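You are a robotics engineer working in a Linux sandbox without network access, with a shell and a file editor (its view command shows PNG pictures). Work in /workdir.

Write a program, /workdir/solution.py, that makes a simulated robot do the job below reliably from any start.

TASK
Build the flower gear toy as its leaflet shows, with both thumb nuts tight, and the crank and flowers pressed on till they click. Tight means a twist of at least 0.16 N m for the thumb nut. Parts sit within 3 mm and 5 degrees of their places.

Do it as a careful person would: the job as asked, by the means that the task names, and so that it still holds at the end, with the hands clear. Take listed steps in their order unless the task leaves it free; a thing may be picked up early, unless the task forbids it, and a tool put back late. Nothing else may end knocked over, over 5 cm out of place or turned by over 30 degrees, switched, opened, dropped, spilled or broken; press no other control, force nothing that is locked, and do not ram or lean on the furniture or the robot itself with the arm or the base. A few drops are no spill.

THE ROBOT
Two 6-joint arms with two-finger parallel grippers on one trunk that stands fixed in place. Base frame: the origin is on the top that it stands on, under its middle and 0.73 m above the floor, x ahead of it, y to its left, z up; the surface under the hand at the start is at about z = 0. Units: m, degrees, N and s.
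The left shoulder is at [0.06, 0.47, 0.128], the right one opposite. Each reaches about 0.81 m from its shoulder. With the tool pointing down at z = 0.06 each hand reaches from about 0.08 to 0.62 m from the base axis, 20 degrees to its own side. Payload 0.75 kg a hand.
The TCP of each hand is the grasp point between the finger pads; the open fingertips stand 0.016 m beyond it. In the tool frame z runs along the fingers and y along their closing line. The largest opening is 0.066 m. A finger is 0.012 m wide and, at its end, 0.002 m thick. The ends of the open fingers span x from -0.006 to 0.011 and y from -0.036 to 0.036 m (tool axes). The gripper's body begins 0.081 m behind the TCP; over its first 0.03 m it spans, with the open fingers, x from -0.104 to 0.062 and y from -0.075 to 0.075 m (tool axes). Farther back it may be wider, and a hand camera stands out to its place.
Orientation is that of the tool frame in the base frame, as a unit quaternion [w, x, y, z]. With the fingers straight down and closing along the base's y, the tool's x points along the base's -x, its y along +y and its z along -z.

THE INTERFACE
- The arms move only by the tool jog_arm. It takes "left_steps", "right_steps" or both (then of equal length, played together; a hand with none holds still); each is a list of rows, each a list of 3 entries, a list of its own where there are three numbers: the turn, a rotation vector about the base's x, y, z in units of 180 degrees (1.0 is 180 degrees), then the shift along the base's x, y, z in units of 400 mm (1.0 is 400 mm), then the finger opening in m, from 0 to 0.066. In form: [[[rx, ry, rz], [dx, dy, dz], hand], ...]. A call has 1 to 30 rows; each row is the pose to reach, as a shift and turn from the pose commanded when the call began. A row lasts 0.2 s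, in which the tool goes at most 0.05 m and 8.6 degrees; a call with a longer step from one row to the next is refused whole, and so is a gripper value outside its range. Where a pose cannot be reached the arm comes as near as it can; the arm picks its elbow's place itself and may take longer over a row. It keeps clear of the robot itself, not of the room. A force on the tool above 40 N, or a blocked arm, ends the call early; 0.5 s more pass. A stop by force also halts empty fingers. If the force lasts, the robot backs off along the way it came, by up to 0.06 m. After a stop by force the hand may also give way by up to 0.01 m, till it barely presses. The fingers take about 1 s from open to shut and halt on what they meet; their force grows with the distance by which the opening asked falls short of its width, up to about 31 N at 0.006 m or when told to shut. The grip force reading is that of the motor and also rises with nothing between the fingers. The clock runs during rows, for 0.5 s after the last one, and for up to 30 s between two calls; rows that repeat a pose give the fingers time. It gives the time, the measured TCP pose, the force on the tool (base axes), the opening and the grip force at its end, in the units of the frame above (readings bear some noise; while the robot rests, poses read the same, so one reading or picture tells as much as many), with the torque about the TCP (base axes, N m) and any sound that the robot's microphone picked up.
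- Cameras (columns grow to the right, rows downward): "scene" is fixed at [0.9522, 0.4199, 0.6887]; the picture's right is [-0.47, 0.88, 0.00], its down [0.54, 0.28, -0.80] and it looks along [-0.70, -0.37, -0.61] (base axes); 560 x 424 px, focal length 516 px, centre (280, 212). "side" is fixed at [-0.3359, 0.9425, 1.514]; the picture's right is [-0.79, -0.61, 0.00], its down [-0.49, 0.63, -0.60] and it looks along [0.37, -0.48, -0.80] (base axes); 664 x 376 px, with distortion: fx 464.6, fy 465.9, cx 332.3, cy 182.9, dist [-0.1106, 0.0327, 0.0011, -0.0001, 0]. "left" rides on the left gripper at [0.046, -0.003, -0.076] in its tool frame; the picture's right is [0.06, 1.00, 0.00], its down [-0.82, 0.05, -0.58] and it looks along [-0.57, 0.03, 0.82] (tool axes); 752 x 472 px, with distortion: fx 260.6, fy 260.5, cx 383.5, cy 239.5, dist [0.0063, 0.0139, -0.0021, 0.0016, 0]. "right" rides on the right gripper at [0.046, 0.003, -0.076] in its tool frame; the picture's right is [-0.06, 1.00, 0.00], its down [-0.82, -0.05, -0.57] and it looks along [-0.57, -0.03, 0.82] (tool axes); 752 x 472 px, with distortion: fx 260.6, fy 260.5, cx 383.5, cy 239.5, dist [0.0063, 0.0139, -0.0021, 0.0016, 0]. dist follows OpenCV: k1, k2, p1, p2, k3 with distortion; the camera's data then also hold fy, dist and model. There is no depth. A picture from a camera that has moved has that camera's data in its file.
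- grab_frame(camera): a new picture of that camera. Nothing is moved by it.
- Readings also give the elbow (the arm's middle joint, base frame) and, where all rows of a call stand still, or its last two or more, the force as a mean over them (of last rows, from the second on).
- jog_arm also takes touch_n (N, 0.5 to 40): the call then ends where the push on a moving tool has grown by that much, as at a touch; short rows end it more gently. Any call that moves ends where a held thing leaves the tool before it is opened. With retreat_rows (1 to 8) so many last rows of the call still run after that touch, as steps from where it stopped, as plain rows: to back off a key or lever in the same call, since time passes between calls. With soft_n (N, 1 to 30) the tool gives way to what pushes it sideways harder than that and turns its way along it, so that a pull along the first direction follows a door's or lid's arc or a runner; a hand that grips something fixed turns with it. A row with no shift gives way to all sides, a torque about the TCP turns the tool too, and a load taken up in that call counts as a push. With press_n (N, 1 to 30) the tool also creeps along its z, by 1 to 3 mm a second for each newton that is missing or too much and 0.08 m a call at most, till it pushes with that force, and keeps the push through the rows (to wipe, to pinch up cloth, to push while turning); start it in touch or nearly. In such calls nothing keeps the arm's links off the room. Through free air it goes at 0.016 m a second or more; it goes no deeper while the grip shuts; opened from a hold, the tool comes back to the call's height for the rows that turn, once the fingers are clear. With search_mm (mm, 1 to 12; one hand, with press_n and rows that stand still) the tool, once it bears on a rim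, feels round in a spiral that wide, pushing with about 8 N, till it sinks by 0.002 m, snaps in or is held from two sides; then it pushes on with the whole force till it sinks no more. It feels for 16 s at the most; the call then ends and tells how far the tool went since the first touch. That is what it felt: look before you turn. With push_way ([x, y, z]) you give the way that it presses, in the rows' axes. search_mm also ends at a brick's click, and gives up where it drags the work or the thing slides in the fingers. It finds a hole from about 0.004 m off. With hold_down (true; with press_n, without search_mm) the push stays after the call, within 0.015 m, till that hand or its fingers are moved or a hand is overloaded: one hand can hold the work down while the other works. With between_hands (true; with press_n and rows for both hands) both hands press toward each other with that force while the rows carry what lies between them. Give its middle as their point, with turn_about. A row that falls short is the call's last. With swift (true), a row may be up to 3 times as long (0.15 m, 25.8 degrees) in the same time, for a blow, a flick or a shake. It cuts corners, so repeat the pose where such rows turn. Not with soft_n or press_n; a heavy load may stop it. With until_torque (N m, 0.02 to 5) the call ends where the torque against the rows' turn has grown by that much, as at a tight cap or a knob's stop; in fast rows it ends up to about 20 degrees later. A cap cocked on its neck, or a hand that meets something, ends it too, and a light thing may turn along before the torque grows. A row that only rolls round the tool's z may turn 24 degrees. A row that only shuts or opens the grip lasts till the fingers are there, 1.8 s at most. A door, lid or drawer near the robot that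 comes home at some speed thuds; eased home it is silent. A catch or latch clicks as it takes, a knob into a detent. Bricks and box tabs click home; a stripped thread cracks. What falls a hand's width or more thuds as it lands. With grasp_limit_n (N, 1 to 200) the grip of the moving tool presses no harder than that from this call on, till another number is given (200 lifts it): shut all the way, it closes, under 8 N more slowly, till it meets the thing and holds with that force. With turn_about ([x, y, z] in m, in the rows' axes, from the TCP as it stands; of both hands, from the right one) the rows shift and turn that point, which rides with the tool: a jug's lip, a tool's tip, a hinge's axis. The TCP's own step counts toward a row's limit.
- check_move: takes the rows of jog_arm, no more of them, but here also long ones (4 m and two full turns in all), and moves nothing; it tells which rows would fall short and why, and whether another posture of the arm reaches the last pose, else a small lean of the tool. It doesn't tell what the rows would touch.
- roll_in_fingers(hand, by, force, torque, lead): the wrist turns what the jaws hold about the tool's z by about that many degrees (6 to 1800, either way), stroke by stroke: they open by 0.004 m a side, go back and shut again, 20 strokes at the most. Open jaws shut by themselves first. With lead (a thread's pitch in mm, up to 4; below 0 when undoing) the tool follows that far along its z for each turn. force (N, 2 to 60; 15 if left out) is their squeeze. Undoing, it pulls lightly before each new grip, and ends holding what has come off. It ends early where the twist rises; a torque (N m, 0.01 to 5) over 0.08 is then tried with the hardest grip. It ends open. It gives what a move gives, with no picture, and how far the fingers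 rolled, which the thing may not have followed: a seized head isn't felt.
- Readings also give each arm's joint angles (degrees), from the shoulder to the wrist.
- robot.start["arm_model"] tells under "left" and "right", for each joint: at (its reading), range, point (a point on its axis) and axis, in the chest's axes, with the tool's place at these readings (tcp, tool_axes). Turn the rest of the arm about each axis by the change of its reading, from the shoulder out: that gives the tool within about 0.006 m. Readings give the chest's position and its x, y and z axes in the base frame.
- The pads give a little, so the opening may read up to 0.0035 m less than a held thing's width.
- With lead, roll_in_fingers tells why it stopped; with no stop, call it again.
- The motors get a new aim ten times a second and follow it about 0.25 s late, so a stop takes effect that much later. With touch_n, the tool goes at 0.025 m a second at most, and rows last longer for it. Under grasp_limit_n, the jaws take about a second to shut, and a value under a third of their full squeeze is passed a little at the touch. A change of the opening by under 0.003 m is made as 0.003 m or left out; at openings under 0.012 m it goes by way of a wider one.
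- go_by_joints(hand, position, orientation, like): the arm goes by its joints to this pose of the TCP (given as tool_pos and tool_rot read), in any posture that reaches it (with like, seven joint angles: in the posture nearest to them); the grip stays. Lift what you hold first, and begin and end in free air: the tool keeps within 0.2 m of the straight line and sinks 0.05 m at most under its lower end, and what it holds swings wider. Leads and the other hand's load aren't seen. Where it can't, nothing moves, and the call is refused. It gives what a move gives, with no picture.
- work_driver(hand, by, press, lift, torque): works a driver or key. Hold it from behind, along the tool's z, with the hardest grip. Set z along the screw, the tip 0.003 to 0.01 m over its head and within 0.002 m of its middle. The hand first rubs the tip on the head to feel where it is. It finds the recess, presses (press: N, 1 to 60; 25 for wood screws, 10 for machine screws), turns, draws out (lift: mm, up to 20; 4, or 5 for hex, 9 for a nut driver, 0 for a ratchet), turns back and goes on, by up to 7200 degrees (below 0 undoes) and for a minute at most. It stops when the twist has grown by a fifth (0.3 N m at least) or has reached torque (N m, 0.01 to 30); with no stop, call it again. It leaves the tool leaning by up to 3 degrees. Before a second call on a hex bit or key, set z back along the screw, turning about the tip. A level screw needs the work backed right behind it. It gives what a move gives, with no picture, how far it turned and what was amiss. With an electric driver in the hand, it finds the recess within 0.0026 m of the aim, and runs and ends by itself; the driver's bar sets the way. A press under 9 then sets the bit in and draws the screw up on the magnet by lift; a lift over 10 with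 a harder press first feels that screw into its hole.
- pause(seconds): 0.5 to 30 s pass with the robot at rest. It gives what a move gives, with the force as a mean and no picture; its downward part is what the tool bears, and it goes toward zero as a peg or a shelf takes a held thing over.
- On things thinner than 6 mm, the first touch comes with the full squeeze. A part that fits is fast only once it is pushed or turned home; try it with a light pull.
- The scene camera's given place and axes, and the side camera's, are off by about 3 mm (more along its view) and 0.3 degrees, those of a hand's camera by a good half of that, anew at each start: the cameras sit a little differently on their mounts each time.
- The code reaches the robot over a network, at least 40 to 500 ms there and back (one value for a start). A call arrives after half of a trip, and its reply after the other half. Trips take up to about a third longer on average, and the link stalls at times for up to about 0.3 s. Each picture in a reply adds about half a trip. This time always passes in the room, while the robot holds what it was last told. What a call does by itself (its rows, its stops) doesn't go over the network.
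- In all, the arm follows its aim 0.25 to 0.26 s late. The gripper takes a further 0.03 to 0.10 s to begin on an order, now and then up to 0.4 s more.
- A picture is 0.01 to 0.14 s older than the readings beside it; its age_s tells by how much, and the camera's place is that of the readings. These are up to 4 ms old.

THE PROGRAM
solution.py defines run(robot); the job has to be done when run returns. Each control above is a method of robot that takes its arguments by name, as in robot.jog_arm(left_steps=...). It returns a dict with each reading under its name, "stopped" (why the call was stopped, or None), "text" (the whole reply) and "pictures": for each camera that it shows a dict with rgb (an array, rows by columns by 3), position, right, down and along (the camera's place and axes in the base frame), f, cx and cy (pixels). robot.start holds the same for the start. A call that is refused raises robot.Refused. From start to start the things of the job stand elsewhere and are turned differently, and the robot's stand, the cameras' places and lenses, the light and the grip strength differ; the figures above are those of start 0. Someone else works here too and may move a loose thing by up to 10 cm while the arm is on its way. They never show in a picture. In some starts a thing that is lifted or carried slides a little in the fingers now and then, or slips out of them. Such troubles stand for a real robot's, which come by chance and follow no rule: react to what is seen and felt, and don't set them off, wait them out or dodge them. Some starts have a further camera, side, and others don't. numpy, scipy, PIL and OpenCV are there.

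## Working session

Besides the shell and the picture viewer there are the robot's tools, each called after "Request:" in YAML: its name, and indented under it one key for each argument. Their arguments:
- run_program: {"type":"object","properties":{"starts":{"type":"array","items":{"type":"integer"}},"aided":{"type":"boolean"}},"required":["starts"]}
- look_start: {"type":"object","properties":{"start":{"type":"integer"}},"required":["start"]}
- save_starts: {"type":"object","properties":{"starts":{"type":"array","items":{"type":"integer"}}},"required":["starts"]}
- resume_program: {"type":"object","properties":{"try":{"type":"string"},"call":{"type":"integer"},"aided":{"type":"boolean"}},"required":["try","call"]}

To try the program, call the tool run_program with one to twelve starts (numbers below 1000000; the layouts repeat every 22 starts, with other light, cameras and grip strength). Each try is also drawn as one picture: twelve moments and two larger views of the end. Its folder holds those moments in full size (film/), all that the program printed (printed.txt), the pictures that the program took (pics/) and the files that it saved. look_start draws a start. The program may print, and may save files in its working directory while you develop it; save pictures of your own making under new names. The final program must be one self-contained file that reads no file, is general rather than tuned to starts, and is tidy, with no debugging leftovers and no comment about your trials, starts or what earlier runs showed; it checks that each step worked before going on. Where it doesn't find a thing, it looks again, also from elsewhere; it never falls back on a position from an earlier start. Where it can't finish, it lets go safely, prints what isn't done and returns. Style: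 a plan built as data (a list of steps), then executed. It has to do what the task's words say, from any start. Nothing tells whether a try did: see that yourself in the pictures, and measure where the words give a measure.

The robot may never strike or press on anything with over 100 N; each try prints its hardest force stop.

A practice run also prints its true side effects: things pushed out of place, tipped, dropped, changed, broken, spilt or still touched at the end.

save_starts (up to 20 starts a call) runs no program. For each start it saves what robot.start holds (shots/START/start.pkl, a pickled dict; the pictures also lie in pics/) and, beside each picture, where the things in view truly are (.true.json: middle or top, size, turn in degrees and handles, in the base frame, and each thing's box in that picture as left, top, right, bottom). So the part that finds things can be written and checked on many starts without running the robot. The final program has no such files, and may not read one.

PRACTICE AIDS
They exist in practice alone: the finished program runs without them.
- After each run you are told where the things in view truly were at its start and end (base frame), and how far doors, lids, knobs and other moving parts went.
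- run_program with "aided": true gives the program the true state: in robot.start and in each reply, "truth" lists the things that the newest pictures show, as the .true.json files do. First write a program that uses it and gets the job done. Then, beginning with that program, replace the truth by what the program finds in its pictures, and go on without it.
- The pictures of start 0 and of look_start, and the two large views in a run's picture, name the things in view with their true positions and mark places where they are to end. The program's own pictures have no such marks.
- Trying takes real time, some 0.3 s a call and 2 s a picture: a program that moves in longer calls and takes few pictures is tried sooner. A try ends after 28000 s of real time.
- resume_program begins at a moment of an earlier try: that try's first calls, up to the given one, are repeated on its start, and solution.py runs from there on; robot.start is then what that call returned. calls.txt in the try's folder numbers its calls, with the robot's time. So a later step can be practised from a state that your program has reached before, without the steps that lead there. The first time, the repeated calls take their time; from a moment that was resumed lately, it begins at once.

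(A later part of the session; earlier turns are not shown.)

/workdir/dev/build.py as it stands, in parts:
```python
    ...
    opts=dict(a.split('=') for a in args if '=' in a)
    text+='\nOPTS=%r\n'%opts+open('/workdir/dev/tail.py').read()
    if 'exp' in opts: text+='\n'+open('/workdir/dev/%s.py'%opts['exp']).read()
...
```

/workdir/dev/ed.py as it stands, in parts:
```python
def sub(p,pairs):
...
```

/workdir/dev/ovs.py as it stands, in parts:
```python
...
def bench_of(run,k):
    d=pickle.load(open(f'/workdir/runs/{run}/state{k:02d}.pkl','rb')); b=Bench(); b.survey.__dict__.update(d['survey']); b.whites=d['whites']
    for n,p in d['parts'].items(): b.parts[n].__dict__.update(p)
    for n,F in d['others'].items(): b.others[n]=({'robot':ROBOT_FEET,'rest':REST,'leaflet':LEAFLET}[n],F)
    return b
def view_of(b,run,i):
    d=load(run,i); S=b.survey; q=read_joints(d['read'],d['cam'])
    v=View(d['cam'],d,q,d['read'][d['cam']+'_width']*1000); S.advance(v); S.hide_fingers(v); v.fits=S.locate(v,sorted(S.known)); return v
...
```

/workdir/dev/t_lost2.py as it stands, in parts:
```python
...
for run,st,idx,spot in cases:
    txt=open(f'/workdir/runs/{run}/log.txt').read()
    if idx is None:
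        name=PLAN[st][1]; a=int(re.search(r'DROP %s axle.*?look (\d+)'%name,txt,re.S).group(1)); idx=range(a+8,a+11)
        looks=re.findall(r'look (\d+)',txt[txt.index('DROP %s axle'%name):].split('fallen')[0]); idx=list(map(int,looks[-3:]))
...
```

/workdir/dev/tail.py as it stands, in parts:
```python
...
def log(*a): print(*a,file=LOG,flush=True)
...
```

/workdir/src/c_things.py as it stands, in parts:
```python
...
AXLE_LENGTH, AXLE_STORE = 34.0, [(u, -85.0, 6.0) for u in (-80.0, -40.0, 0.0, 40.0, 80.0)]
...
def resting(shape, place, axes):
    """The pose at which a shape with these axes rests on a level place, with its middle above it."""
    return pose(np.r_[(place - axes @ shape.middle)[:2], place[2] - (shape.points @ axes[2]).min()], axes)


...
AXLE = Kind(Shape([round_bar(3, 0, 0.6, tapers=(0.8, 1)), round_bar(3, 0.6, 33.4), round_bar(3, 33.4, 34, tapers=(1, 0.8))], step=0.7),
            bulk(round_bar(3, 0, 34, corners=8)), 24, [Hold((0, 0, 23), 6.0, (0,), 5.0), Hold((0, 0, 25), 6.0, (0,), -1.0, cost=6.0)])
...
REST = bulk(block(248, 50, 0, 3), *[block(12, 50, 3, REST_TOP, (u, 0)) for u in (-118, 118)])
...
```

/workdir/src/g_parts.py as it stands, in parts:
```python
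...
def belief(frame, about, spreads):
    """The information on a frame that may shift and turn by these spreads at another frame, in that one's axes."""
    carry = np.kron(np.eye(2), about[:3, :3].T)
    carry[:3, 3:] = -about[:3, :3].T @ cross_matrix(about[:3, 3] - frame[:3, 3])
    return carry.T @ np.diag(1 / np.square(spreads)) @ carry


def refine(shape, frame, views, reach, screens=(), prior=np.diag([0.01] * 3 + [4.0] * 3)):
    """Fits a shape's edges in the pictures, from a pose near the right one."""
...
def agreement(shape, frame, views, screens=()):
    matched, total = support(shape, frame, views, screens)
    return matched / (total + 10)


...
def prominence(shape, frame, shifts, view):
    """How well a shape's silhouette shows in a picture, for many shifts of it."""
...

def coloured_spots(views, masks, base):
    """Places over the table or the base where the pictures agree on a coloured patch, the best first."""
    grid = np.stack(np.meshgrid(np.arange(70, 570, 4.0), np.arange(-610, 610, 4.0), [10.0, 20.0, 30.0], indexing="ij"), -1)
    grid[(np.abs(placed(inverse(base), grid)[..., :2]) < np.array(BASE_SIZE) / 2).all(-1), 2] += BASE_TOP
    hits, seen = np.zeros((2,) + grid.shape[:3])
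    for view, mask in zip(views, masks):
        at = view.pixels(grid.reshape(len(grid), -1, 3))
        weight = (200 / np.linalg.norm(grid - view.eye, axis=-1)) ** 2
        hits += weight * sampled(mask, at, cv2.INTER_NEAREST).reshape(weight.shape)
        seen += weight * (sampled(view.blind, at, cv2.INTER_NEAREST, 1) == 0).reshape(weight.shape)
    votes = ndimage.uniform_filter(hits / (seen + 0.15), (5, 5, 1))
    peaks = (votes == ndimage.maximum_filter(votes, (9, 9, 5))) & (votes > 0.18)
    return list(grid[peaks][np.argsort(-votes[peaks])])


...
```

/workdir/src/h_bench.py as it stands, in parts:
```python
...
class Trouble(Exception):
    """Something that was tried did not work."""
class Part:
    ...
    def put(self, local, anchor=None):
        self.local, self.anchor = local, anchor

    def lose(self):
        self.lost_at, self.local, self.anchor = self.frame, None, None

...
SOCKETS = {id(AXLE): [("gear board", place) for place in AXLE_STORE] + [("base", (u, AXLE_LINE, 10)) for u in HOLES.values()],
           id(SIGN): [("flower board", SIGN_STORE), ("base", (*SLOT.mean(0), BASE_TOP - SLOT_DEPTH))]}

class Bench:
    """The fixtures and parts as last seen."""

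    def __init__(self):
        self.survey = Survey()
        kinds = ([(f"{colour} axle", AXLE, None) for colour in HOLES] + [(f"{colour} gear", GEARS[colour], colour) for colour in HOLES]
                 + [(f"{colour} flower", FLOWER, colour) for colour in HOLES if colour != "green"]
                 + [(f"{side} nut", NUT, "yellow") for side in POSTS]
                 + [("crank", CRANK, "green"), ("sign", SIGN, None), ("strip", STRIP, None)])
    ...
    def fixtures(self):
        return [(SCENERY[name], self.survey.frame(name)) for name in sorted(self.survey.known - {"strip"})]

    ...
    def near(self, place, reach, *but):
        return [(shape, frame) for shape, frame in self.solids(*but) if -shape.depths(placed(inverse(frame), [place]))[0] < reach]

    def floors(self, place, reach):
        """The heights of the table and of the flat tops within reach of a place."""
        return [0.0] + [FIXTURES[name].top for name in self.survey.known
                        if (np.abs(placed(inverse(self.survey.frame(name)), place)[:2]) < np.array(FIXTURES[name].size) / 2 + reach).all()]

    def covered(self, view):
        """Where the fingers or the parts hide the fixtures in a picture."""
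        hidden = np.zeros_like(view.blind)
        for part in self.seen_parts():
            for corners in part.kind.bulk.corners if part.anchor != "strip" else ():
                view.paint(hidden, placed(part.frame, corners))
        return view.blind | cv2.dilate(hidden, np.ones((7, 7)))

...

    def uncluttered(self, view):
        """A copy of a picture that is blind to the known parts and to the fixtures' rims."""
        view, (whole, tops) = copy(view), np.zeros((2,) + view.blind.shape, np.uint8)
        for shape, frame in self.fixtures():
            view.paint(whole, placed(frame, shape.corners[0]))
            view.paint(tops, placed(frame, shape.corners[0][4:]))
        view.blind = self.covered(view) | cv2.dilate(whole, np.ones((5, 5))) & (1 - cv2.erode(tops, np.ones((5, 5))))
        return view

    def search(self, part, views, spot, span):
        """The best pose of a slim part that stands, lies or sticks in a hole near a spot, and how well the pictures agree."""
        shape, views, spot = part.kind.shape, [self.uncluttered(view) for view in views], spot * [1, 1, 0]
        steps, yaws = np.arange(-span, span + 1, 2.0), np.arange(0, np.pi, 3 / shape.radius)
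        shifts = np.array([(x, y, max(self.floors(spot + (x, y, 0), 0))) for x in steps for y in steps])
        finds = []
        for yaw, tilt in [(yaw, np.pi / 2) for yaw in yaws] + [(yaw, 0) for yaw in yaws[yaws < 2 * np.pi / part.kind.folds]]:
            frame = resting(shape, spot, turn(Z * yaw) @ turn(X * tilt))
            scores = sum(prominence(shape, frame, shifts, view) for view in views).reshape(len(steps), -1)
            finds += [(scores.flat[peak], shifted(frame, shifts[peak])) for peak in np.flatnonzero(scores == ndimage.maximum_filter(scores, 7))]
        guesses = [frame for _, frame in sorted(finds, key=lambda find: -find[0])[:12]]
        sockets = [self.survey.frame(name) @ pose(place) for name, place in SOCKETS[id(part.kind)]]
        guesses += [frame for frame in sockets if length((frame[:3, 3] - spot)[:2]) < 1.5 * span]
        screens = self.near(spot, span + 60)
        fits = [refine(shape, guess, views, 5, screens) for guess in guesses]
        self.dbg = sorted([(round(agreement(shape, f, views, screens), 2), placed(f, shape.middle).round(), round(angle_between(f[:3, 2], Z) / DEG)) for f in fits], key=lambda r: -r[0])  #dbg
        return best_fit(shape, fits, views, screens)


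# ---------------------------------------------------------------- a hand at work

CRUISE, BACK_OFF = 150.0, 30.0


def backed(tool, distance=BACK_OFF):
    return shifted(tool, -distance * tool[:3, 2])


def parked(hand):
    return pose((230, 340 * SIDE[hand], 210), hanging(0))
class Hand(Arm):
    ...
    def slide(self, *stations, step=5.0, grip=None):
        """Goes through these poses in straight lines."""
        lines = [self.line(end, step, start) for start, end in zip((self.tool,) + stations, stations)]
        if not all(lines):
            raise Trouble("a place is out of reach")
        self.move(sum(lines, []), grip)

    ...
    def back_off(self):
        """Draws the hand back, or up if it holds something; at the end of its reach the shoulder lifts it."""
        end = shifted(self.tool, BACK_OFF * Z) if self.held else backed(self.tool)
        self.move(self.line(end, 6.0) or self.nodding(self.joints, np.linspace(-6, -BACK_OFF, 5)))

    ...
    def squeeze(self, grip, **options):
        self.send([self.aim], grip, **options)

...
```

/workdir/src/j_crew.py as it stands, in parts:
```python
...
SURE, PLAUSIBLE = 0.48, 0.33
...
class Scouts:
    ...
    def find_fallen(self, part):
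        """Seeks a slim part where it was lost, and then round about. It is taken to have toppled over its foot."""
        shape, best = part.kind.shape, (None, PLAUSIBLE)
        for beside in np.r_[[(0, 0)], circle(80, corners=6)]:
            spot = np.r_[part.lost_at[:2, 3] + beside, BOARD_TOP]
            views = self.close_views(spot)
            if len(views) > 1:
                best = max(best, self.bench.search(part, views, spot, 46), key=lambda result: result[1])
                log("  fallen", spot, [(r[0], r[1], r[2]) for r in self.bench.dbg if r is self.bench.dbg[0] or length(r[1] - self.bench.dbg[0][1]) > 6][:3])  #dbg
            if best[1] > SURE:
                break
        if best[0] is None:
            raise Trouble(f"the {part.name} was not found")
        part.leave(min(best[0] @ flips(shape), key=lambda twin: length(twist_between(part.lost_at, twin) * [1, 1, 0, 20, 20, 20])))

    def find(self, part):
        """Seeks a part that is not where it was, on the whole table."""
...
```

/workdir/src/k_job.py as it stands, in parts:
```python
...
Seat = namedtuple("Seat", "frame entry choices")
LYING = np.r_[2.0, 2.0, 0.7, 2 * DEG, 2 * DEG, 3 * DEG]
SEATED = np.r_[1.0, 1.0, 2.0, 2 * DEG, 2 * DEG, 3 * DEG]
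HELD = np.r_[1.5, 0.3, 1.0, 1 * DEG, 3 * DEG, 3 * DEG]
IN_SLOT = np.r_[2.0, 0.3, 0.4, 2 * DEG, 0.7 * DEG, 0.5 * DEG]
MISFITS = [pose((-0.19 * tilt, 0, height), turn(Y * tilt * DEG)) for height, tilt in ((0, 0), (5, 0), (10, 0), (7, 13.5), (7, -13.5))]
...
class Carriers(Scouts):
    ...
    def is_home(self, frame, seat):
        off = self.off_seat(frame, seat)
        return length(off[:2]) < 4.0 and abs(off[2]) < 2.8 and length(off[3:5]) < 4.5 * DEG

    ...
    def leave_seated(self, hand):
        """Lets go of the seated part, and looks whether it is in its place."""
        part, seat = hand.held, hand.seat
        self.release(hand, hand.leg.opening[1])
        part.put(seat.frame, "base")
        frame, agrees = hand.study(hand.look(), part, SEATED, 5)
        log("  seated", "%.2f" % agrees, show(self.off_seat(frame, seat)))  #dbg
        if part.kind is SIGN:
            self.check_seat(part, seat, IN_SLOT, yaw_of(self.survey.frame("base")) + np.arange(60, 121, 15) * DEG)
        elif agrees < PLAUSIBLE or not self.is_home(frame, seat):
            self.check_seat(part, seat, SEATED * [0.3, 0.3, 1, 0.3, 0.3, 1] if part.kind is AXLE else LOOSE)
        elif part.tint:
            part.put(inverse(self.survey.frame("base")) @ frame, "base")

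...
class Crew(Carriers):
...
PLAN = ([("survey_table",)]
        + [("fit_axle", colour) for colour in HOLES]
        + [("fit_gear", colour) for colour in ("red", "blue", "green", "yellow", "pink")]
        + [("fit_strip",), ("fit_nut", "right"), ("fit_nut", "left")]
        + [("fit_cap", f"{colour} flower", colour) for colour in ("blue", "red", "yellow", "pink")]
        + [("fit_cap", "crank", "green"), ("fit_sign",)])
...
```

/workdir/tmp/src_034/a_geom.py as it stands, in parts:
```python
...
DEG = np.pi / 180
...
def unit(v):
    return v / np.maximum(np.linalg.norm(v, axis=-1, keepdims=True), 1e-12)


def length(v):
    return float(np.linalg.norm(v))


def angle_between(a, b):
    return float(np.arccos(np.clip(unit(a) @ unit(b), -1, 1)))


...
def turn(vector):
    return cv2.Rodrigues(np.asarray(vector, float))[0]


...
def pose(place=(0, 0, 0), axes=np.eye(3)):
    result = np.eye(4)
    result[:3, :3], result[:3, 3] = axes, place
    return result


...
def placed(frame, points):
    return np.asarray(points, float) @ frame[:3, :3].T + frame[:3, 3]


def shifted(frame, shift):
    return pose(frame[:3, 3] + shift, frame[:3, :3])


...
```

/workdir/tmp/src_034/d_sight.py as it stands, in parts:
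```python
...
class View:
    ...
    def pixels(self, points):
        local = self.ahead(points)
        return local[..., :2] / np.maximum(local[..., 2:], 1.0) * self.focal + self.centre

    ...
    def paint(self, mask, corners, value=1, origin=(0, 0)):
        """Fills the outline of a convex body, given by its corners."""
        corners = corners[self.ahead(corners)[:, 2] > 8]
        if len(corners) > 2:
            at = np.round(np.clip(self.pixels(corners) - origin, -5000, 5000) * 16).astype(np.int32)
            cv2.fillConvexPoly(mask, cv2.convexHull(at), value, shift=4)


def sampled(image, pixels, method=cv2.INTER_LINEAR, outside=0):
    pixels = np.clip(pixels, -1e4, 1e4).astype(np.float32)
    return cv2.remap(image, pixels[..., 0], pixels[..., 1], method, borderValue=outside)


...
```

View /workdir/tmp/a.png

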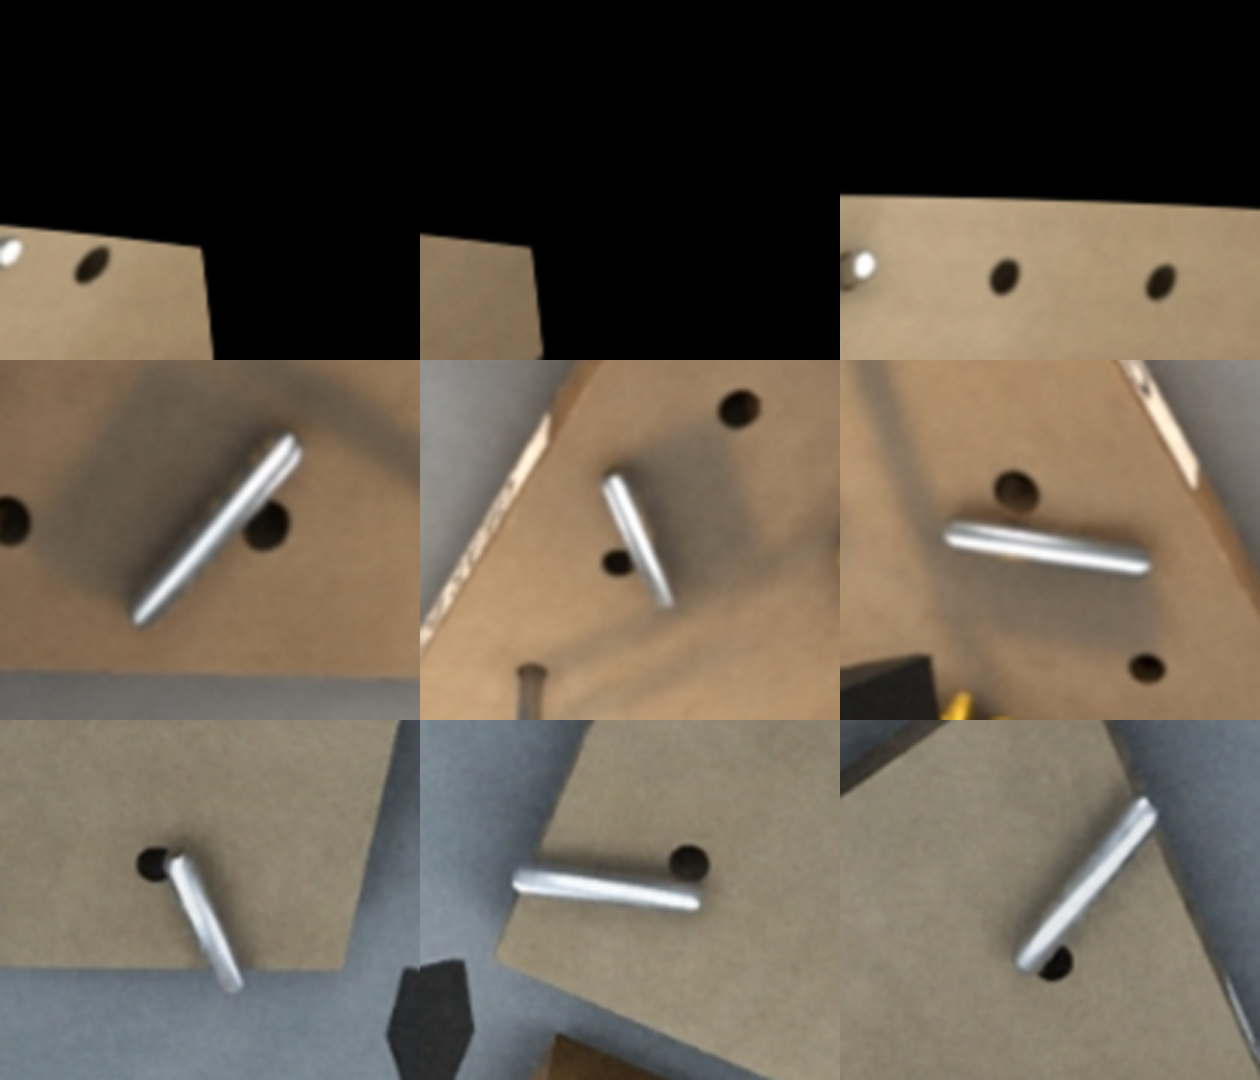

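```bash
cd /workdir/dev; cat > /tmp/e1.py <<'EOF'
import sys; sys.path.insert(0,'/workdir/dev')
from ed import sub
sub('g_parts.py',[('''def coloured_spots(''','''def gleam(frame, shifts, view):
    """How well an axle shows as a bright streak that stops at its ends, for many shifts of it."""
    line = placed(frame, np.outer(np.r_[np.linspace(2, AXLE_LENGTH - 2, 11), -4, AXLE_LENGTH + 4], Z))
    across = unit(np.cross(line - view.eye, frame[:3, 2]))
    *core, one, other = (np.float32(sampled(view.rgb, view.pixels(shifts[:, None] + line + side * across), outside=(255,) * 3)).min(2)
                         for side in (-1, 0, 1, -4.2, 4.2))
    ridge = np.clip((np.max(core, 0) - np.maximum(one, other) - 5) / 30, 0, 1)
    return ridge[:, :-2].mean(1) - 0.3 * ridge[:, -2:].sum(1)


def coloured_spots(''')])
sub('h_bench.py',[(('    def uncluttered(','# ---------------------------------------------------------------- a hand at work'),'''    def uncluttered(self, view):
        """A copy of a picture that is blind to all known things but the table and the fixtures' flat tops."""
        view, (whole, tops) = copy(view), np.zeros((2,) + view.blind.shape, np.uint8)
        for shape, frame in self.fixtures():
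            view.paint(whole, placed(frame, shape.corners[0]))
            view.paint(tops, placed(frame, shape.corners[0][4:]))
        for shape, frame in self.fixtures() + [self.others["rest"]]:
            for corners in shape.corners[shape is not REST:]:
                view.paint(whole, placed(frame, corners))
                view.paint(tops, placed(frame, corners), 0)
        view.blind = self.covered(view) | cv2.dilate(whole, np.ones((5, 5))) & (1 - cv2.erode(tops, np.ones((5, 5))))
        return view

    def search(self, part, views, spot, span):
        """The best pose of a slim part that stands, lies or sticks in a hole near a spot, and how well the pictures agree."""
        shape, plain, spot = part.kind.shape, [self.uncluttered(view) for view in views], spot * [1, 1, 0]

        def sheen(frame, shifts):
            return np.mean([gleam(frame, shifts, view) for view in views], 0) if part.kind is AXLE else np.zeros(len(shifts))

        steps, yaws = np.arange(-span, span + 1, 2.0), np.arange(0, np.pi, 3 / shape.radius)
        shifts = np.array([(x, y, max(self.floors(spot + (x, y, 0), 0))) for x in steps for y in steps])
        finds = []
        for yaw, tilt in [(yaw, np.pi / 2) for yaw in yaws] + [(yaw, 0) for yaw in yaws[yaws < 2 * np.pi / part.kind.folds]]:
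            frame = resting(shape, spot, turn(Z * yaw) @ turn(X * tilt))
            scores = (np.mean([prominence(shape, frame, shifts, view) for view in plain], 0) + 0.5 * sheen(frame, shifts)).reshape(len(steps), -1)
            finds += [(scores.flat[peak], shifted(frame, shifts[peak])) for peak in np.flatnonzero(scores == ndimage.maximum_filter(scores, 7))]
        guesses = [frame for _, frame in sorted(finds, key=lambda find: -find[0])[:12]]
        sockets = [self.survey.frame(name) @ pose(place) for name, place in SOCKETS[id(part.kind)]]
        guesses += [frame for frame in sockets if length((frame[:3, 3] - spot)[:2]) < 1.5 * span]
        screens = self.near(spot, span + 60)
        fits = [refine(shape, guess, views, 5, screens, belief(guess, guess, LYING)) for guess in guesses]
        results = [(fit, agreement(shape, fit, plain, screens) + 0.5 * sheen(fit, np.zeros((1, 3)))[0]) for fit in fits]
        self.dbg = sorted([(round(float(a), 2), placed(f, shape.middle).round().tolist(), round(angle_between(f[:3, 2], Z) / DEG)) for f, a in results], key=lambda r: -r[0])  #dbg
        return max(results, key=lambda result: result[1])


'''),
('''class Bench:''','''LYING = np.r_[2.0, 2.0, 0.7, 2 * DEG, 2 * DEG, 3 * DEG]


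class Bench:''')])
sub('k_job.py',[('LYING = np.r_[2.0, 2.0, 0.7, 2 * DEG, 2 * DEG, 3 * DEG]\n','')])
sub('j_crew.py',[('length(r[1] - self.bench.dbg[0][1])','length(np.subtract(r[1], self.bench.dbg[0][1]))')])
EOF
cat ed.py; python3 /tmp/e1.py; sed -n '/^SOCKETS/,/^class Bench/p' ../src/h_bench.py; grep -n -A3 "a hand at work" ../src/h_bench.py
cat > t_lost3.py <<'EOF'
from ovs import *
import re,time
for run in sys.argv[1:]:
    lines=open(f'/workdir/runs/{run}/log.txt').read().split('\n'); looks=[]; seen=set()
    for l in lines:
        if l.startswith('STEP'): st=int(l.split()[1]); b=bench_of(run,st) if st else None; part=b and b.parts['sign' if 'sign' in l else PLAN[st][1]+' axle']
        if l.startswith('TROUBLE'): looks=[]
        m=re.match(r'  look (\d+)',l)
        if m: looks.append(int(m.group(1)))
        m=re.match(r'  fallen \[(.*?)\]',l)
        if m:
            spot=np.array(m.group(1).split(),float); key=(st,tuple((spot/5).round()))
            if key not in seen:
                seen.add(key); part.local=part.anchor=None
                vs=[view_of(b,run,i) for i in looks[-3:]]; vs=[v for v in vs if length(v.eye-spot)<170]; t=time.time()
                F,a=b.search(part,vs,spot,46)
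                print(run[-3:],part.name,spot[:2].round(),len(vs),[r for r in b.dbg if r is b.dbg[0] or length(np.subtract(r[1],b.dbg[0][1]))>6][:2],'%.1fs'%(time.time()-t),flush=True)
            looks=[]
EOF
for s in 136 137 138 139; do python3 t_lost3.py 043_start$s > /tmp/l$s.txt 2>&1 & done; wait; cat /tmp/l13?.txt | sed 's/\.0//g'
```

```text
def sub(p,pairs):
    p='/workdir/src/'+p; s=open(p).read()
    for a,b in pairs:
        if isinstance(a,tuple):
            i=s.index(a[0]); j=s.index(a[1],i+1) if a[1] else len(s); s=s[:i]+b+s[j:]
        else:
            assert s.count(a)==1,(p,a,s.count(a)); s=s.replace(a,b)
    open(p,'w').write(s)
SOCKETS = {id(AXLE): [("gear board", place) for place in AXLE_STORE] + [("base", (u, AXLE_LINE, 10)) for u in HOLES.values()],
           id(SIGN): [("flower board", SIGN_STORE), ("base", (*SLOT.mean(0), BASE_TOP - SLOT_DEPTH))]}


LYING = np.r_[2.0, 2.0, 0.7, 2 * DEG, 2 * DEG, 3 * DEG]


class Bench:
150:# ---------------------------------------------------------------- a hand at work
151-
152-CRUISE, BACK_OFF = 150.0, 30.0
153-
136 green axle [222. 350.] 3 [(0.46, [223, 350, 22], 1), (0.43, [223, 350, 33], 0)] 4s
136 red axle [204. 336.] 3 [(0.78, [223, 319, 20], 91), (0.33, [232, 310, 20], 91)] 3.6s
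136 red axle [284. 336.] 3 [(0.29, [237, 308, 22], 90), (0.23, [238, 316, 20], 89)] 4s
136 red axle [244. 405.] 3 [(0.12, [223, 350, 23], 3), (09, [262, 396, 1], 91)] 3.9s
136 red axle [124. 336.] 3 [(01, [82, 364, 3], 90), (01, [114, 372, 3], 90)] 4.4s
136 red axle [164. 267.] 3 [(07, [196, 263, 6], 93), (06, [196, 231, 4], 88)] 4.1s
136 red axle [244. 267.] 3 [(0.55, [232, 312, 21], 91), (0.3, [225, 313, 32], 2)] 5.1s
136 red axle [292.  16.] 3 [(0.88, [289, 18, 26], 91), (0.39, [303, 16, 41], 3)] 2.9s
136 red axle [372.  16.] 3 [(04, [374, 57, 5], 91), (03, [375, 51, 5], 90)] 4.6s
136 red axle [332.  85.] 3 [(08, [308, 91, 27], 90), (08, [303, 78, 24], 90)] 4.4s
136 red axle [252.  85.] 3 [(0.1, [296, 123, 41], 0), (08, [298, 39, 27], 91)] 3.9s
136 red axle [212.  16.] 3 [(0.43, [235, -15, 23], 91), (0.1, [219, 35, 2], 90)] 4.1s
136 red axle [252. -53.] 3 [(0.28, [236, -39, 26], 90), (0.27, [236, -31, 26], 90)] 3.9s
136 red axle [332. -53.] 3 [(0.26, [292, -78, 40], 1), (0.19, [328, -85, 25], 90)] 3s
136 red axle [381.  33.] 3 [(06, [374, 75, 2], 91), (04, [374, 64, 4], 90)] 2.9s
136 red axle [461.  33.] 3 [(0.41, [477, 35, 3], 90), (0.4, [477, 8, 4], 90)] 3.9s
137 green axle [208. 361.] 3 [(0.44, [209, 360, 33], 3), (0.43, [210, 360, 21], 1)] 4.5s
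137 red axle [192. 349.] 3 [(0.88, [210, 329, 20], 90), (0.45, [203, 341, 34], 2)] 4.6s
137 red axle [272. 349.] 3 [(0.27, [226, 317, 18], 88), (0.19, [226, 333, 20], 90)] 3.4s
137 red axle [232. 419.] 3 [(0.14, [209, 360, 24], 1), (0.1, [267, 412, 2], 90)] 4.4s
137 red axle [152. 280.] 3 [(0.11, [185, 235, 5], 89), (0.11, [182, 248, 4], 90)] 4.3s
137 red axle [232. 280.] 3 [(0.84, [211, 326, 22], 89), (0.38, [212, 320, 33], 3)] 4.2s
137 red axle [210. 363.] 3 [(0.78, [210, 329, 18], 88), (0.35, [202, 333, 20], 89)] 4.7s
137 red axle [290. 363.] 3 [(05, [332, 401, 19], 90), (04, [337, 390, 20], 90)] 4.6s
137 red axle [250. 432.] 3 [(09, [253, 409, 2], 90), (08, [240, 409, 2], 91)] 4.5s
137 red axle [170. 293.] 3 [(0.87, [211, 330, 19], 89), (0.33, [200, 336, 21], 90)] 4.1s
137 red axle [250. 293.] 3 [(0.73, [211, 329, 18], 90), (0.42, [216, 324, 34], 1)] 3.8s
137 yellow axle [178. 241.] 3 [(0.88, [155, 279, 1], 90), (0.41, [149, 287, 17], 1)] 5s
137 yellow axle [258. 241.] 3 [(0.26, [213, 280, 33], 4), (0.15, [213, 280, 23], 2)] 4.5s
137 yellow axle [218. 310.] 3 [(0.19, [172, 264, 1], 91), (0.15, [171, 279, 2], 90)] 5s
137 yellow axle [138. 310.] 3 [(0.91, [156, 279, 1], 88), (0.32, [161, 276, 4], 89)] 3.5s
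137 yellow axle [ 98. 241.] 3 [(0.21, [145, 288, 2], 92), (0.21, [144, 277, 2], 91)] 3.3s
137 yellow axle [138. 172.] 3 [(0.13, [186, 188, 3], 92), (0.1, [185, 201, 2], 91)] 3.8s
137 yellow axle [218. 172.] 3 [(0.17, [237, 125, 5], 92), (0.15, [216, 157, 1], 91)] 2.6s
138 green axle [202. 368.] 3 [(0.4, [203, 370, 21], 3), (0.36, [202, 369, 33], 2)] 4.2s
138 green axle [282. 368.] 3 [(04, [236, 396, 20], 89), (04, [258, 412, 20], 90)] 4.2s
138 green axle [242. 437.] 3 [(08, [285, 421, 1], 90), (07, [264, 422, 2], 90)] 4.1s
138 green axle [162. 298.] 3 [(0.14, [181, 254, 3], 87), (0.12, [173, 308, 4], 89)] 4.4s
138 green axle [242. 298.] 3 [(07, [265, 271, 21], 90), (06, [255, 256, 21], 91)] 4.5s
138 red axle [182. 357.] 3 [(0.98, [217, 355, 19], 89), (0.37, [222, 355, 34], 3)] 4.3s
138 red axle [262. 357.] 3 [(0.97, [217, 355, 20], 89), (0.47, [220, 351, 35], 3)] 5.1s
138 red axle [222. 427.] 3 [(0.19, [216, 381, 19], 89), (0.16, [226, 384, 33], 4)] 4s
138 red axle [142. 288.] 3 [(0.16, [178, 282, 6], 88), (0.12, [180, 253, 6], 88)] 5s
138 red axle [222. 288.] 3 [(0.21, [228, 333, 21], 91), (0.12, [205, 330, 23], 1)] 3.6s
138 yellow axle [170. 251.] 3 [(0.79, [145, 291, 3], 94), (0.4, [149, 286, 17], 2)] 4.4s
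138 yellow axle [250. 251.] 3 [(0.27, [208, 289, 33], 1), (0.14, [208, 289, 23], 2)] 4.8s
138 yellow axle [210. 320.] 3 [(0.21, [165, 283, 2], 91), (0.2, [166, 277, 3], 90)] 4.2s
138 yellow axle [130. 320.] 3 [(0.93, [144, 290, 1], 88), (0.32, [158, 276, 4], 89)] 4.3s
138 yellow axle [ 90. 251.] 3 [(0.34, [136, 298, 3], 93), (0.32, [136, 296, 18], 3)] 4.1s
138 yellow axle [130. 182.] 3 [(0.11, [177, 226, 5], 89), (09, [176, 195, 6], 89)] 3.2s
138 yellow axle [210. 182.] 3 [(0.16, [211, 167, 0], 88), (0.1, [229, 167, 2], 92)] 3s
138 yellow axle [152. 276.] 3 [(0.8, [148, 293, -0], 90), (0.31, [149, 288, 17], 2)] 2.5s
138 yellow axle [232. 276.] 3 [(0.22, [206, 289, 32], 7), (0.21, [196, 319, 17], 93)] 3.1s
138 yellow axle [192. 346.] 3 [(0.42, [146, 299, 0], 91), (0.37, [146, 301, 17], 1)] 1.8s
138 yellow axle [ 72. 276.] 3 [(08, [115, 288, 17], 1), (07, [119, 299, 3], 90)] 1.7s
138 yellow axle [112. 207.] 3 [(05, [159, 238, 5], 89), (05, [159, 212, 4], 90)] 1.8s
138 yellow axle [192. 207.] 3 [(0.12, [179, 195, 4], 90), (0.12, [178, 243, -1], 93)] 1.8s
138 blue axle [162. 156.] 3 [(0.95, [179, 130, 2], 88), (0.35, [177, 136, 17], 3)] 1.8s
138 blue axle [242. 156.] 3 [(0.14, [204, 141, 16], 3), (0.14, [201, 162, 3], 90)] 1.8s
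138 blue axle [202. 225.] 3 [(0.22, [178, 259, 6], 90), (0.17, [180, 223, 6], 91)] 1.9s
138 blue axle [122. 225.] 3 [(08, [168, 269, 7], 89), (07, [169, 247, 4], 90)] 1.7s
138 blue axle [ 82. 156.] 3 [(03, [62, 196, 3], 90), (02, [61, 189, 3], 90)] 1.7s
138 blue axle [122.  87.] 3 [(0.23, [168, 130, 9], 86), (0.22, [167, 133, 3], 90)] 1.8s
138 blue axle [202.  87.] 3 [(0.86, [180, 130, 1], 92), (0.4, [187, 123, 3], 89)] 1.8s
138 pink axle [216. 214.] 3 [(0.83, [200, 201, 20], 87), (0.4, [195, 196, 19], 88)] 1.9s
138 pink axle [296. 214.] 3 [(09, [338, 239, 20], 89), (06, [335, 232, 22], 89)] 2s
138 pink axle [256. 283.] 3 [(0.1, [207, 291, 22], 1), (08, [209, 251, 23], 1)] 2s
138 pink axle [176. 283.] 3 [(0.14, [177, 239, 5], 89), (0.11, [177, 250, 4], 89)] 1.9s
138 pink axle [136. 214.] 3 [(0.12, [182, 190, 4], 93), (0.1, [180, 210, 3], 91)] 1.8s
138 pink axle [176. 145.] 3 [(0.35, [189, 191, 20], 91), (0.2, [183, 187, 1], 91)] 1.7s
138 pink axle [256. 145.] 3 [(0.22, [218, 175, 17], 90), (09, [215, 164, 2], 90)] 1.8s
139 green axle [234. 367.] 3 [(0.48, [234, 367, 33], 3), (0.46, [234, 367, 21], 2)] 3.5s
139 red axle [214. 356.] 3 [(0.77, [234, 337, 20], 89), (0.41, [225, 346, 33], 3)] 3s
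139 red axle [294. 356.] 3 [(0.36, [249, 325, 21], 91), (0.23, [248, 331, 20], 90)] 4.6s
139 red axle [254. 425.] 3 [(0.14, [299, 406, -0], 90), (0.13, [269, 408, 0], 93)] 4.4s
139 red axle [134. 356.] 3 [(0.13, [115, 376, 4], 90), (09, [88, 365, 4], 90)] 3.1s
139 red axle [174. 287.] 3 [(09, [198, 277, 6], 92), (09, [201, 317, 5], 91)] 4s
139 red axle [254. 287.] 3 [(0.83, [235, 333, 21], 90), (0.38, [242, 333, 21], 89)] 4.4s
139 yellow axle [197. 249.] 3 [(0.81, [173, 278, 1], 90), (0.36, [175, 277, 17], 1)] 4.3s
139 yellow axle [277. 249.] 3 [(0.15, [229, 287, 23], 2), (07, [296, 205, 20], 89)] 4.5s
139 yellow axle [237. 318.] 3 [(0.21, [191, 276, 2], 90), (07, [229, 287, 23], 1)] 2.2s
139 yellow axle [157. 318.] 3 [(0.84, [171, 277, 3], 94), (0.39, [182, 272, 3], 89)] 4.1s
139 yellow axle [117. 249.] 3 [(0.45, [163, 285, 4], 89), (0.37, [162, 285, 18], 2)] 4.2s
139 yellow axle [157. 180.] 3 [(0.11, [192, 200, 3], 91), (0.11, [193, 190, 3], 91)] 3.9s
139 yellow axle [237. 180.] 3 [(0.12, [197, 212, 17], 2), (09, [219, 162, -1], 91)] 4.3s
139 blue axle [299. -85.] 3 [(0.27, [302, -127, 40], 3), (0.2, [299, -70, 24], 92)] 3.8s
139 blue axle [339. -16.] 3 [(0.35, [292, 16, 27], 91), (0.12, [304, 18, 41], 2)] 4s
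139 blue axle [259. -16.] 3 [(0.87, [285, 12, 24], 90), (0.35, [240, -44, 26], 90)] 3.3s
139 blue axle [219. -85.] 3 [(0.35, [240, -47, 26], 90), (0.12, [235, -39, 26], 91)] 2.8s
139 blue axle [ 259. -154.] 3 [(0.11, [231, -150, 4], 90), (0.1, [302, -127, 27], 0)] 2.9s
139 blue axle [ 339. -154.] 3 [(0.32, [306, -173, 38], 0), (0.16, [386, -167, 2], 90)] 3.3s
```

```bash
cd /workdir; for s in 139; do grep -E "STEP|TROUBLE|DROP| leg|before|grasp|lies|inspected|seated|tip |peck|down|bear" runs/043_start$s/log.txt | sed -n '/DROP red/,/STEP 5/p' | cut -c1-160 | head -70; done; grep -E "STEP|TROUBLE|DROP| leg|before|grasp|lies|inspected|seated|tip |peck|down|bear" runs/043_start136/log.txt | sed -n '/tilt41/,/inspected/p' | cut -c1-160
```

```text
DROP red axle [214.85 355.38  39.41]
TROUBLE fit_axle ('red',) call 128 dropped on purpose 
  plan 36.5 1 legs, checks 72
 leg left hold 6.0 from [221.1  344.95  21.54] tilt44 yaw139 to [291.25   9.19  10.  ] tilt50 yaw-160 (12.0, 14.0)
  before 0.00 [ 0.25  0.29 -0.02  0.02  0.02  0.12]
  grasp [-0.78  0.32 -0.66 -0.3  -0.27  0.07] width 4.7 6.0
  tip 0.6 0.21 26
  peck [-0. -0.] [ 1.33  1.34 14.67  0.18 -0.9   0.18] [-1.1, 0.4, 11.7]
  tip 3.4 0.25 26
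  peck [-0.6 -0.6] [ 0.96  1.03 14.46  0.46 -0.6  -0.06] [-1.5, 7.3, 11.9]
  tip 1.2 0.16 26
  peck [-0.6 -0.6] [ 0.07  0.91 14.5   0.35 -0.5   0.03] [-0.7, -0.7, 9.3]
  tip 1.0 0.19 26
  peck [ 0.3 -0.9] [ 1.3  -0.69 14.31  0.39 -0.77 -0.35] [-1.6, 4.1, 10.5]
  tip 4.2 0.24 26
  peck [-0.9  0.6] [ 0.43  2.33 14.66  0.38 -0.77 -0.03] [-1.8, 8.5, 10.0]
  tip 1.8 0.16 26
  peck [-1.2 -1.2] [-0.06  0.28 14.31  0.61 -0.94 -0.17] [-1.4, 4.2, 10.4]
  tip 3.0 0.21 26
  peck [0.6 0.3] [ 2.44  2.2  14.39  0.55 -0.97 -0.09] [-2.1, 10.8, 10.5]
  tip 3.6 0.26 26
  peck [ 0.3 -1.8] [ 4.77  1.27 12.89  0.45 -0.68  0.19] [0.1, 4.8, 8.0]
  tip -2.8 0.29 26
  peck [-1.8 -0.3] [-0.36  2.06 13.29  0.44 -0.49  0.19] [-0.8, 8.1, 8.5]
  tip -1.8 0.41 26
  peck [-1.2 -2.1] [ 1.51 -0.01 12.24  0.61 -0.8   0.24] [-1.1, 10.7, 8.0]
  tip -4.0 0.35 26
  peck [-1.2  0.9] [ 0.55  2.4  11.78  0.58 -0.51  0.14] [0.0, 2.5, 8.1]
  tip 0.4 0.37 26
  peck [ 1.5 -0.6] [ 2.08  1.44 11.    0.56 -0.15  0.15] [-1.2, 5.8, 6.8]
  bear [6.17 2.45 8.67 0.56 0.62 0.15] [-0.6, 1.5, 10.2]
  tip 1.4 0.33 26
  peck [-2.4 -0.9] [-2.26  1.58  8.17  0.5   0.03  0.26] [-0.7, -0.1, 4.0]
  down [ 3.64  3.44  1.49  0.13 -0.61  0.62] [0.4, 0.5, 8.4]
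TROUBLE fit_axle ('red',) call 262 the red axle went beside its place 
  tip -1.4 0.28 26
  peck [-0. -0.] [-1.13  2.43  4.69  0.63  0.32  0.16] [-0.8, 4.8, 1.9]
  down [ 0.39  3.39 -0.41  0.27 -0.31  0.3 ] [-1.3, 5.0, 6.9]
  seated 0.40 [-0.04 -0.3  -0.16 -1.58 -0.48  0.03]
STEP 3 fit_axle ['yellow'] call 277 t 522.7 real 514 cpu 39
  plan 4.5 1 legs, checks 2
 leg left hold 6.0 from [229.81 287.04   6.  ] tilt0 yaw-48 to [295.1  -39.33  10.  ] tilt0 yaw-10 (19.0, 14.0)
  before 0.53 [-0.14  1.28  0.04  1.32 -0.82  0.01]
  grasp [ 1.43 -0.12  0.83 -0.14  0.1  -0.08] width 4.5 6.0
DROP yellow axle [198.28 251.15  58.7 ]
TROUBLE fit_axle ('yellow',) call 287 dropped on purpose 
  plan 10.6 1 legs, checks 118
 leg left hold 6.0 from [183.31 263.84   3.21] tilt1 yaw-43 to [341.51 360.96  19.99] tilt1 yaw-13 (19.0, 14.0)
  before 0.42 [ 0.06  0.42  0.07  0.06 -0.11 -0.12]
  grasp [1.91 0.06 0.93 0.12 0.23 0.05] width 4.7 6.0
  lies 0.45 [-0.28 -2.55  0.15 -0.09 -0.46 -0.95]
  plan 33.2 1 legs, checks 97
 leg left hold 6.0 from [307.74 367.92  19.89] tilt40 yaw-14 to [295.2  -39.46  10.  ] tilt49 yaw-10 (19.0, 14.0)
  before 0.33 [-0.33  0.69 -0.31 -0.09 -0.72  0.07]
  grasp [ 1.43  0.48  0.87  0.16  0.71 -0.11] width 4.4 6.0
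  tip -0.4 0.65 20
  peck [-0. -0.] [-0.99  0.99  7.09 -0.01  0.35  0.07] [-0.4, -2.4, 3.9]
  down [-0.63  0.17  0.11 -0.06 -0.22 -0.14] [-0.2, 3.3, 8.0]
  seated 0.54 [-0.23  0.06  1.5   0.51  1.32  0.03]
STEP 4 fit_axle ['blue'] call 382 t 783.4 real 741 cpu 57
  plan 6.7 1 legs, checks 5
 leg left hold 6.0 from [227.38 247.08   6.  ] tilt9 yaw-48 to [299.11 -84.88  10.  ] tilt9 yaw-55 (19.0, 14.0)
  before 0.55 [-0.41  0.52 -0.35 -0.16 -0.42  0.24]
  grasp [ 0.07 -0.65 -0.99 -0.2   0.07  0.08] width 4.5 6.0
DROP blue axle [177.1  148.37  88.19]
TROUBLE fit_axle ('blue',) call 390 a place is out of reach 
  tip -5.8 0.07 26
  peck [-0. -0.] [-1.34  1.75  4.42  0.69  0.5   0.14] [-5.9, 13.9, -0.4]
  down [-0.71  2.16 -4.33  0.06  0.02  0.26] [7.0, -14.2, 5.5]
  seated 0.09 [0.   0.15 0.   0.07 0.   0.02]
 leg left hold 6.0 from [326.65 287.98  18.84] tilt41 yaw176 to [291.65  15.96  10.  ] tilt45 yaw-14 (12.0, 14.0)
  before 0.40 [ 0.28  0.16 -0.34  0.05  0.86 -0.63]
  grasp [ 0.24 -0.25 -1.49  0.14  0.22 -0.12] width 4.4 6.0
  tip -0.6 0.76 22
  peck [-0. -0.] [ 1.3  -0.35 12.88 -0.08 -0.34 -0.03] [-0.9, 6.0, 8.9]
  tip 0.8 0.47 22
  peck [-0.6  0.3] [ 1.19 -1.5  12.44 -0.06 -0.55 -0.3 ] [-0.6, 6.1, 10.3]
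  tip 0.6 0.56 22
  peck [-0.6  0.9] [ 0.46  0.27 12.23  0.22 -0.49 -0.3 ] [0.2, 0.3, 7.8]
  tip 0.0 0.65 23
  peck [-0.9 -0.3] [ 0.73 -0.77 12.19  0.14 -0.53 -0.18] [-0.5, 6.6, 8.2]
  tip 0.4 0.73 23
  peck [0.6 0.6] [ 1.43  0.02 11.83 -0.04 -0.34 -0.07] [-0.9, -0.6, 8.1]
  tip 0.0 0.76 23
  peck [-0.  -0.9] [ 2.34 -1.82 11.11 -0.18 -0.45  0.17] [-0.2, 1.9, 8.6]
  bear [ 4.71 -1.92 10.86 -0.68 -0.09  0.32] [1.1, -1.0, 9.3]
  tip 1.0 0.56 23
  peck [-1.8  0.6] [-1.42 -0.45 10.35  0.19 -0.18  0.11] [-1.0, -0.5, 8.2]
  bear [ 0.37 -0.7  10.07 -0.18  0.26  0.12] [0.2, 5.4, 10.1]
  tip 0.4 0.88 23
  peck [-0.6  1.8] [ 0.63  3.05  9.07  0.37 -0.27  0.2 ] [-0.2, 6.6, 7.0]
  bear [ 2.03  2.72  8.63 -0.04  0.26  0.37] [1.4, 5.0, 10.2]
  down [ 7.14  1.26  4.77 -0.24 -0.79 -0.01] [1.8, 0.3, 11.0]
TROUBLE fit_axle ('red',) call 426 the red axle went beside its place 
  tip -0.8 0.56 23
  peck [-0. -0.] [-1.78  1.12  5.62  0.45  0.39  0.09] [-0.9, -1.3, 3.6]
  down [ 1.79  0.42  1.99 -0.31 -0.55  0.26] [-0.2, 3.8, 8.8]
  seated 0.23 [ 0.09  0.6  -0.31 -0.24 -0.32  0.05]
  inspected 0.18 [ 0.09  0.58  4.81 -1.31  0.32 12.44]
```

```bash
cd /workdir; for f in runs/03[4-9]_*/log.txt runs/040_*/log.txt; do awk '/^STEP/{s=$3} /seated/&&s=="fit_axle"{print $2}' $f; done | sort | awk '{a[int($1*20)]++} END{for(k in a)print k/20,a[k]}' | sort; for f in runs/03[4-9]_*/log.txt runs/040_*/log.txt; do awk -v f=$f '/^STEP/{s=$3} /seated/{l=$0} /inspected|TROUBLE/&&s=="fit_axle"{print f,l,$0}' $f; done | cut -c1-200
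```

```text
0.2 3
0.25 7
0.3 11
0.35 22
0.4 46
0.45 38
0.5 23
0.55 17
0.6 11
0.65 8
runs/034_start59/log.txt   seated 0.30 [-0.62 -0.74 -0.62 -1.47  0.16  0.08]   inspected 0.47 [-1.76  0.63 -0.48  1.11  3.08 12.84]
runs/034_start59/log.txt   seated 0.24 [-0.46 -0.36 -0.48 -0.52  0.2  -0.03]   inspected 0.46 [-0.81 -0.2  -0.71 -0.71  2.02  7.95]
runs/034_start59/log.txt   seated 0.32 [-0.12  0.06 -0.71 -0.4   0.7  -0.11]   inspected 0.33 [ 0.01  2.07 -0.25  3.57 -0.26  6.39]
runs/034_start65/log.txt   seated 0.27 [ 0.17  0.48 -0.75 -0.25  0.33 -0.04]   inspected 0.39 [ 0.62  1.2  -0.45  2.28 -2.18 52.48]
runs/034_start65/log.txt   seated 0.22 [-0.05  1.06 -0.94  1.55 -0.76 -0.11]   inspected 0.40 [ 1.25  1.12 -0.66  2.1  -2.81  2.63]
runs/034_start65/log.txt   seated 0.22 [-0.35 -0.33 -0.72  0.24 -0.25 -0.02]   inspected 0.33 [ 1.55  0.45 -0.86  0.92 -3.25  8.9 ]
runs/034_start77/log.txt   seated 0.28 [-0.52 -0.52 -0.52 -1.15 -0.22 -0.02]   inspected 0.65 [-0.28 -0.26 -0.55 -0.84  0.72  6.05]
runs/034_start77/log.txt   seated 0.30 [-0.59 -0.65 -0.74 -1.62 -0.29  0.02]   inspected 0.46 [ 0.98  0.77 -0.68  1.09 -2.41  7.98]
runs/034_start77/log.txt   seated 0.32 [-0.7  -0.45 -0.72 -1.15 -0.29 -0.09]   inspected 0.36 [ 1.64  0.63 -0.62  0.17 -3.48 33.29]
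runs/034_start92/log.txt   seated 0.30 [-0.7  -0.72 -0.5  -1.55  0.01 -0.09]   inspected 0.43 [ 0.51  1.07 -1.21  2.41 -1.38 16.01]
runs/036_start59/log.txt   seated 0.29 [-0.07 -0.51 -0.28  0.32 -0.15 -0.13]   inspected 0.43 [-1.47  0.24 -0.72  0.41  2.41  3.87]
runs/036_start59/log.txt   seated 0.27 [ 0.27  0.8  -0.94  1.09 -0.09 -0.07]   inspected 0.33 [-0.45  2.51 -0.39  5.23  0.35  5.9 ]
runs/036_start59/log.txt   seated 0.27 [ 0.27  0.8  -0.94  1.09 -0.09 -0.07] TROUBLE fit_axle ('pink',) call 183 the pink axle is not right in its place 
runs/036_start59/log.txt   seated 0.32 [-0.54  0.64 -0.27  1.87  0.22 -0.22]   inspected 0.64 [ 0.41 -0.07 -0.88 -0.46 -0.32  2.86]
runs/036_start92/log.txt   seated 0.31 [-0.25  0.83 -0.65  1.3  -0.8   0.08]   inspected 0.46 [ 1.02  0.89 -0.66  1.89 -2.2   0.4 ]
runs/036_start92/log.txt   seated 0.32 [-0.22  0.83 -0.54  1.19 -0.77 -0.1 ]   inspected 0.46 [ 1.43  1.23 -1.29  2.95 -3.06  2.23]
runs/040_start111/log.txt   seated 0.28 [-0.61 -0.31 -0.62 -0.7  -0.29  0.06]   inspected 0.45 [-0.02  0.05 -0.75  0.11 -0.33  0.2 ]
runs/040_start117/log.txt   seated 0.26 [ 0.04  0.42 -0.43 -0.61  0.33  0.11]   inspected 0.44 [ 0.06 -0.08 -0.78  0.28  0.1  -0.03]
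runs/040_start131/log.txt   seated 0.27 [-0.45 -0.29 -1.01 -0.2  -0.05  0.03]   inspected 0.51 [-0.1  -0.05 -1.15 -0.06 -0.21  2.54]
```

```bash
cd /workdir/dev; cat > /tmp/e2.py <<'EOF'
import sys; sys.path.insert(0,'/workdir/dev')
from ed import sub
sub('h_bench.py',[(('        guesses = [frame for _, frame in sorted(finds','        self.dbg = '),'''        sockets = [self.survey.frame(name) @ pose(place) for name, place in SOCKETS[id(part.kind)]]
        guesses = ([(frame, 1.0) for _, frame in sorted(finds, key=lambda find: -find[0])[:12]]
                   + [(frame, 1.35) for frame in sockets if length((frame[:3, 3] - spot)[:2]) < 1.5 * span])
        screens, results = self.near(spot, span + 60), []
        for guess, favour in guesses:
            fit = refine(shape, guess, views, 5, screens, belief(guess, guess, LYING))
            results.append((fit, favour * agreement(shape, fit, plain, screens) + 0.5 * sheen(fit, np.zeros((1, 3)))[0]))
'''),
('''

LYING = np.r_[2.0, 2.0, 0.7, 2 * DEG, 2 * DEG, 3 * DEG]
''','''LYING = np.r_[2.0, 2.0, 0.7, 2 * DEG, 2 * DEG, 3 * DEG]
''')])
sub('k_job.py',[('''        elif agrees < PLAUSIBLE or not self.is_home(frame, seat):
''','''        elif part.kind is AXLE and part.lost_at is not None:
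            part.lose()
            self.find(part)
            if not self.is_home(part.frame, seat):
                raise Trouble(f"the {part.name} is not right in its place")
            part.put(seat.frame, "base")
        elif agrees < PLAUSIBLE or not self.is_home(frame, seat):
''')])
EOF
python3 /tmp/e2.py; sed -n '/^SOCKETS/,/^class Bench/p' ../src/h_bench.py
cat > exp9.py <<'EOF'
_pick=Crew.pick; DONE=set()
def pick(self,hand,part,leg):
    _pick(self,hand,part,leg)
    k=int(abs(self.robot.start['left_tool_pos'][0])*1e4)%3
    how={'green axle':((-2,1,0),0),'red axle':((4,3,0),4),'sign':[((0,0,0),0),((3,0,0),0),((-3,2,0),0)][k]}.get(part.name)
    if how and part.name not in DONE:
        DONE.add(part.name); T=shifted(hand.tool,np.array(how[0],float))
        hand.slide(T,T@pose(axes=turn(Y*how[1]*DEG)),step=20.0); hand.squeeze(10); hand.squeeze(18); log('DROP',part.name,part.frame[:3,3])
        hand.back_off(); hand.squeeze(0); raise Trouble('dropped on purpose')
Crew.pick=pick
PLAN=PLAN[:3]+PLAN[-1:]
EOF
cd ..; python3 dev/build.py exp=exp9
```

```text
SOCKETS = {id(AXLE): [("gear board", place) for place in AXLE_STORE] + [("base", (u, AXLE_LINE, 10)) for u in HOLES.values()],
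           id(SIGN): [("flower board", SIGN_STORE), ("base", (*SLOT.mean(0), BASE_TOP - SLOT_DEPTH))]}
LYING = np.r_[2.0, 2.0, 0.7, 2 * DEG, 2 * DEG, 3 * DEG]


class Bench:
2370 lines
```

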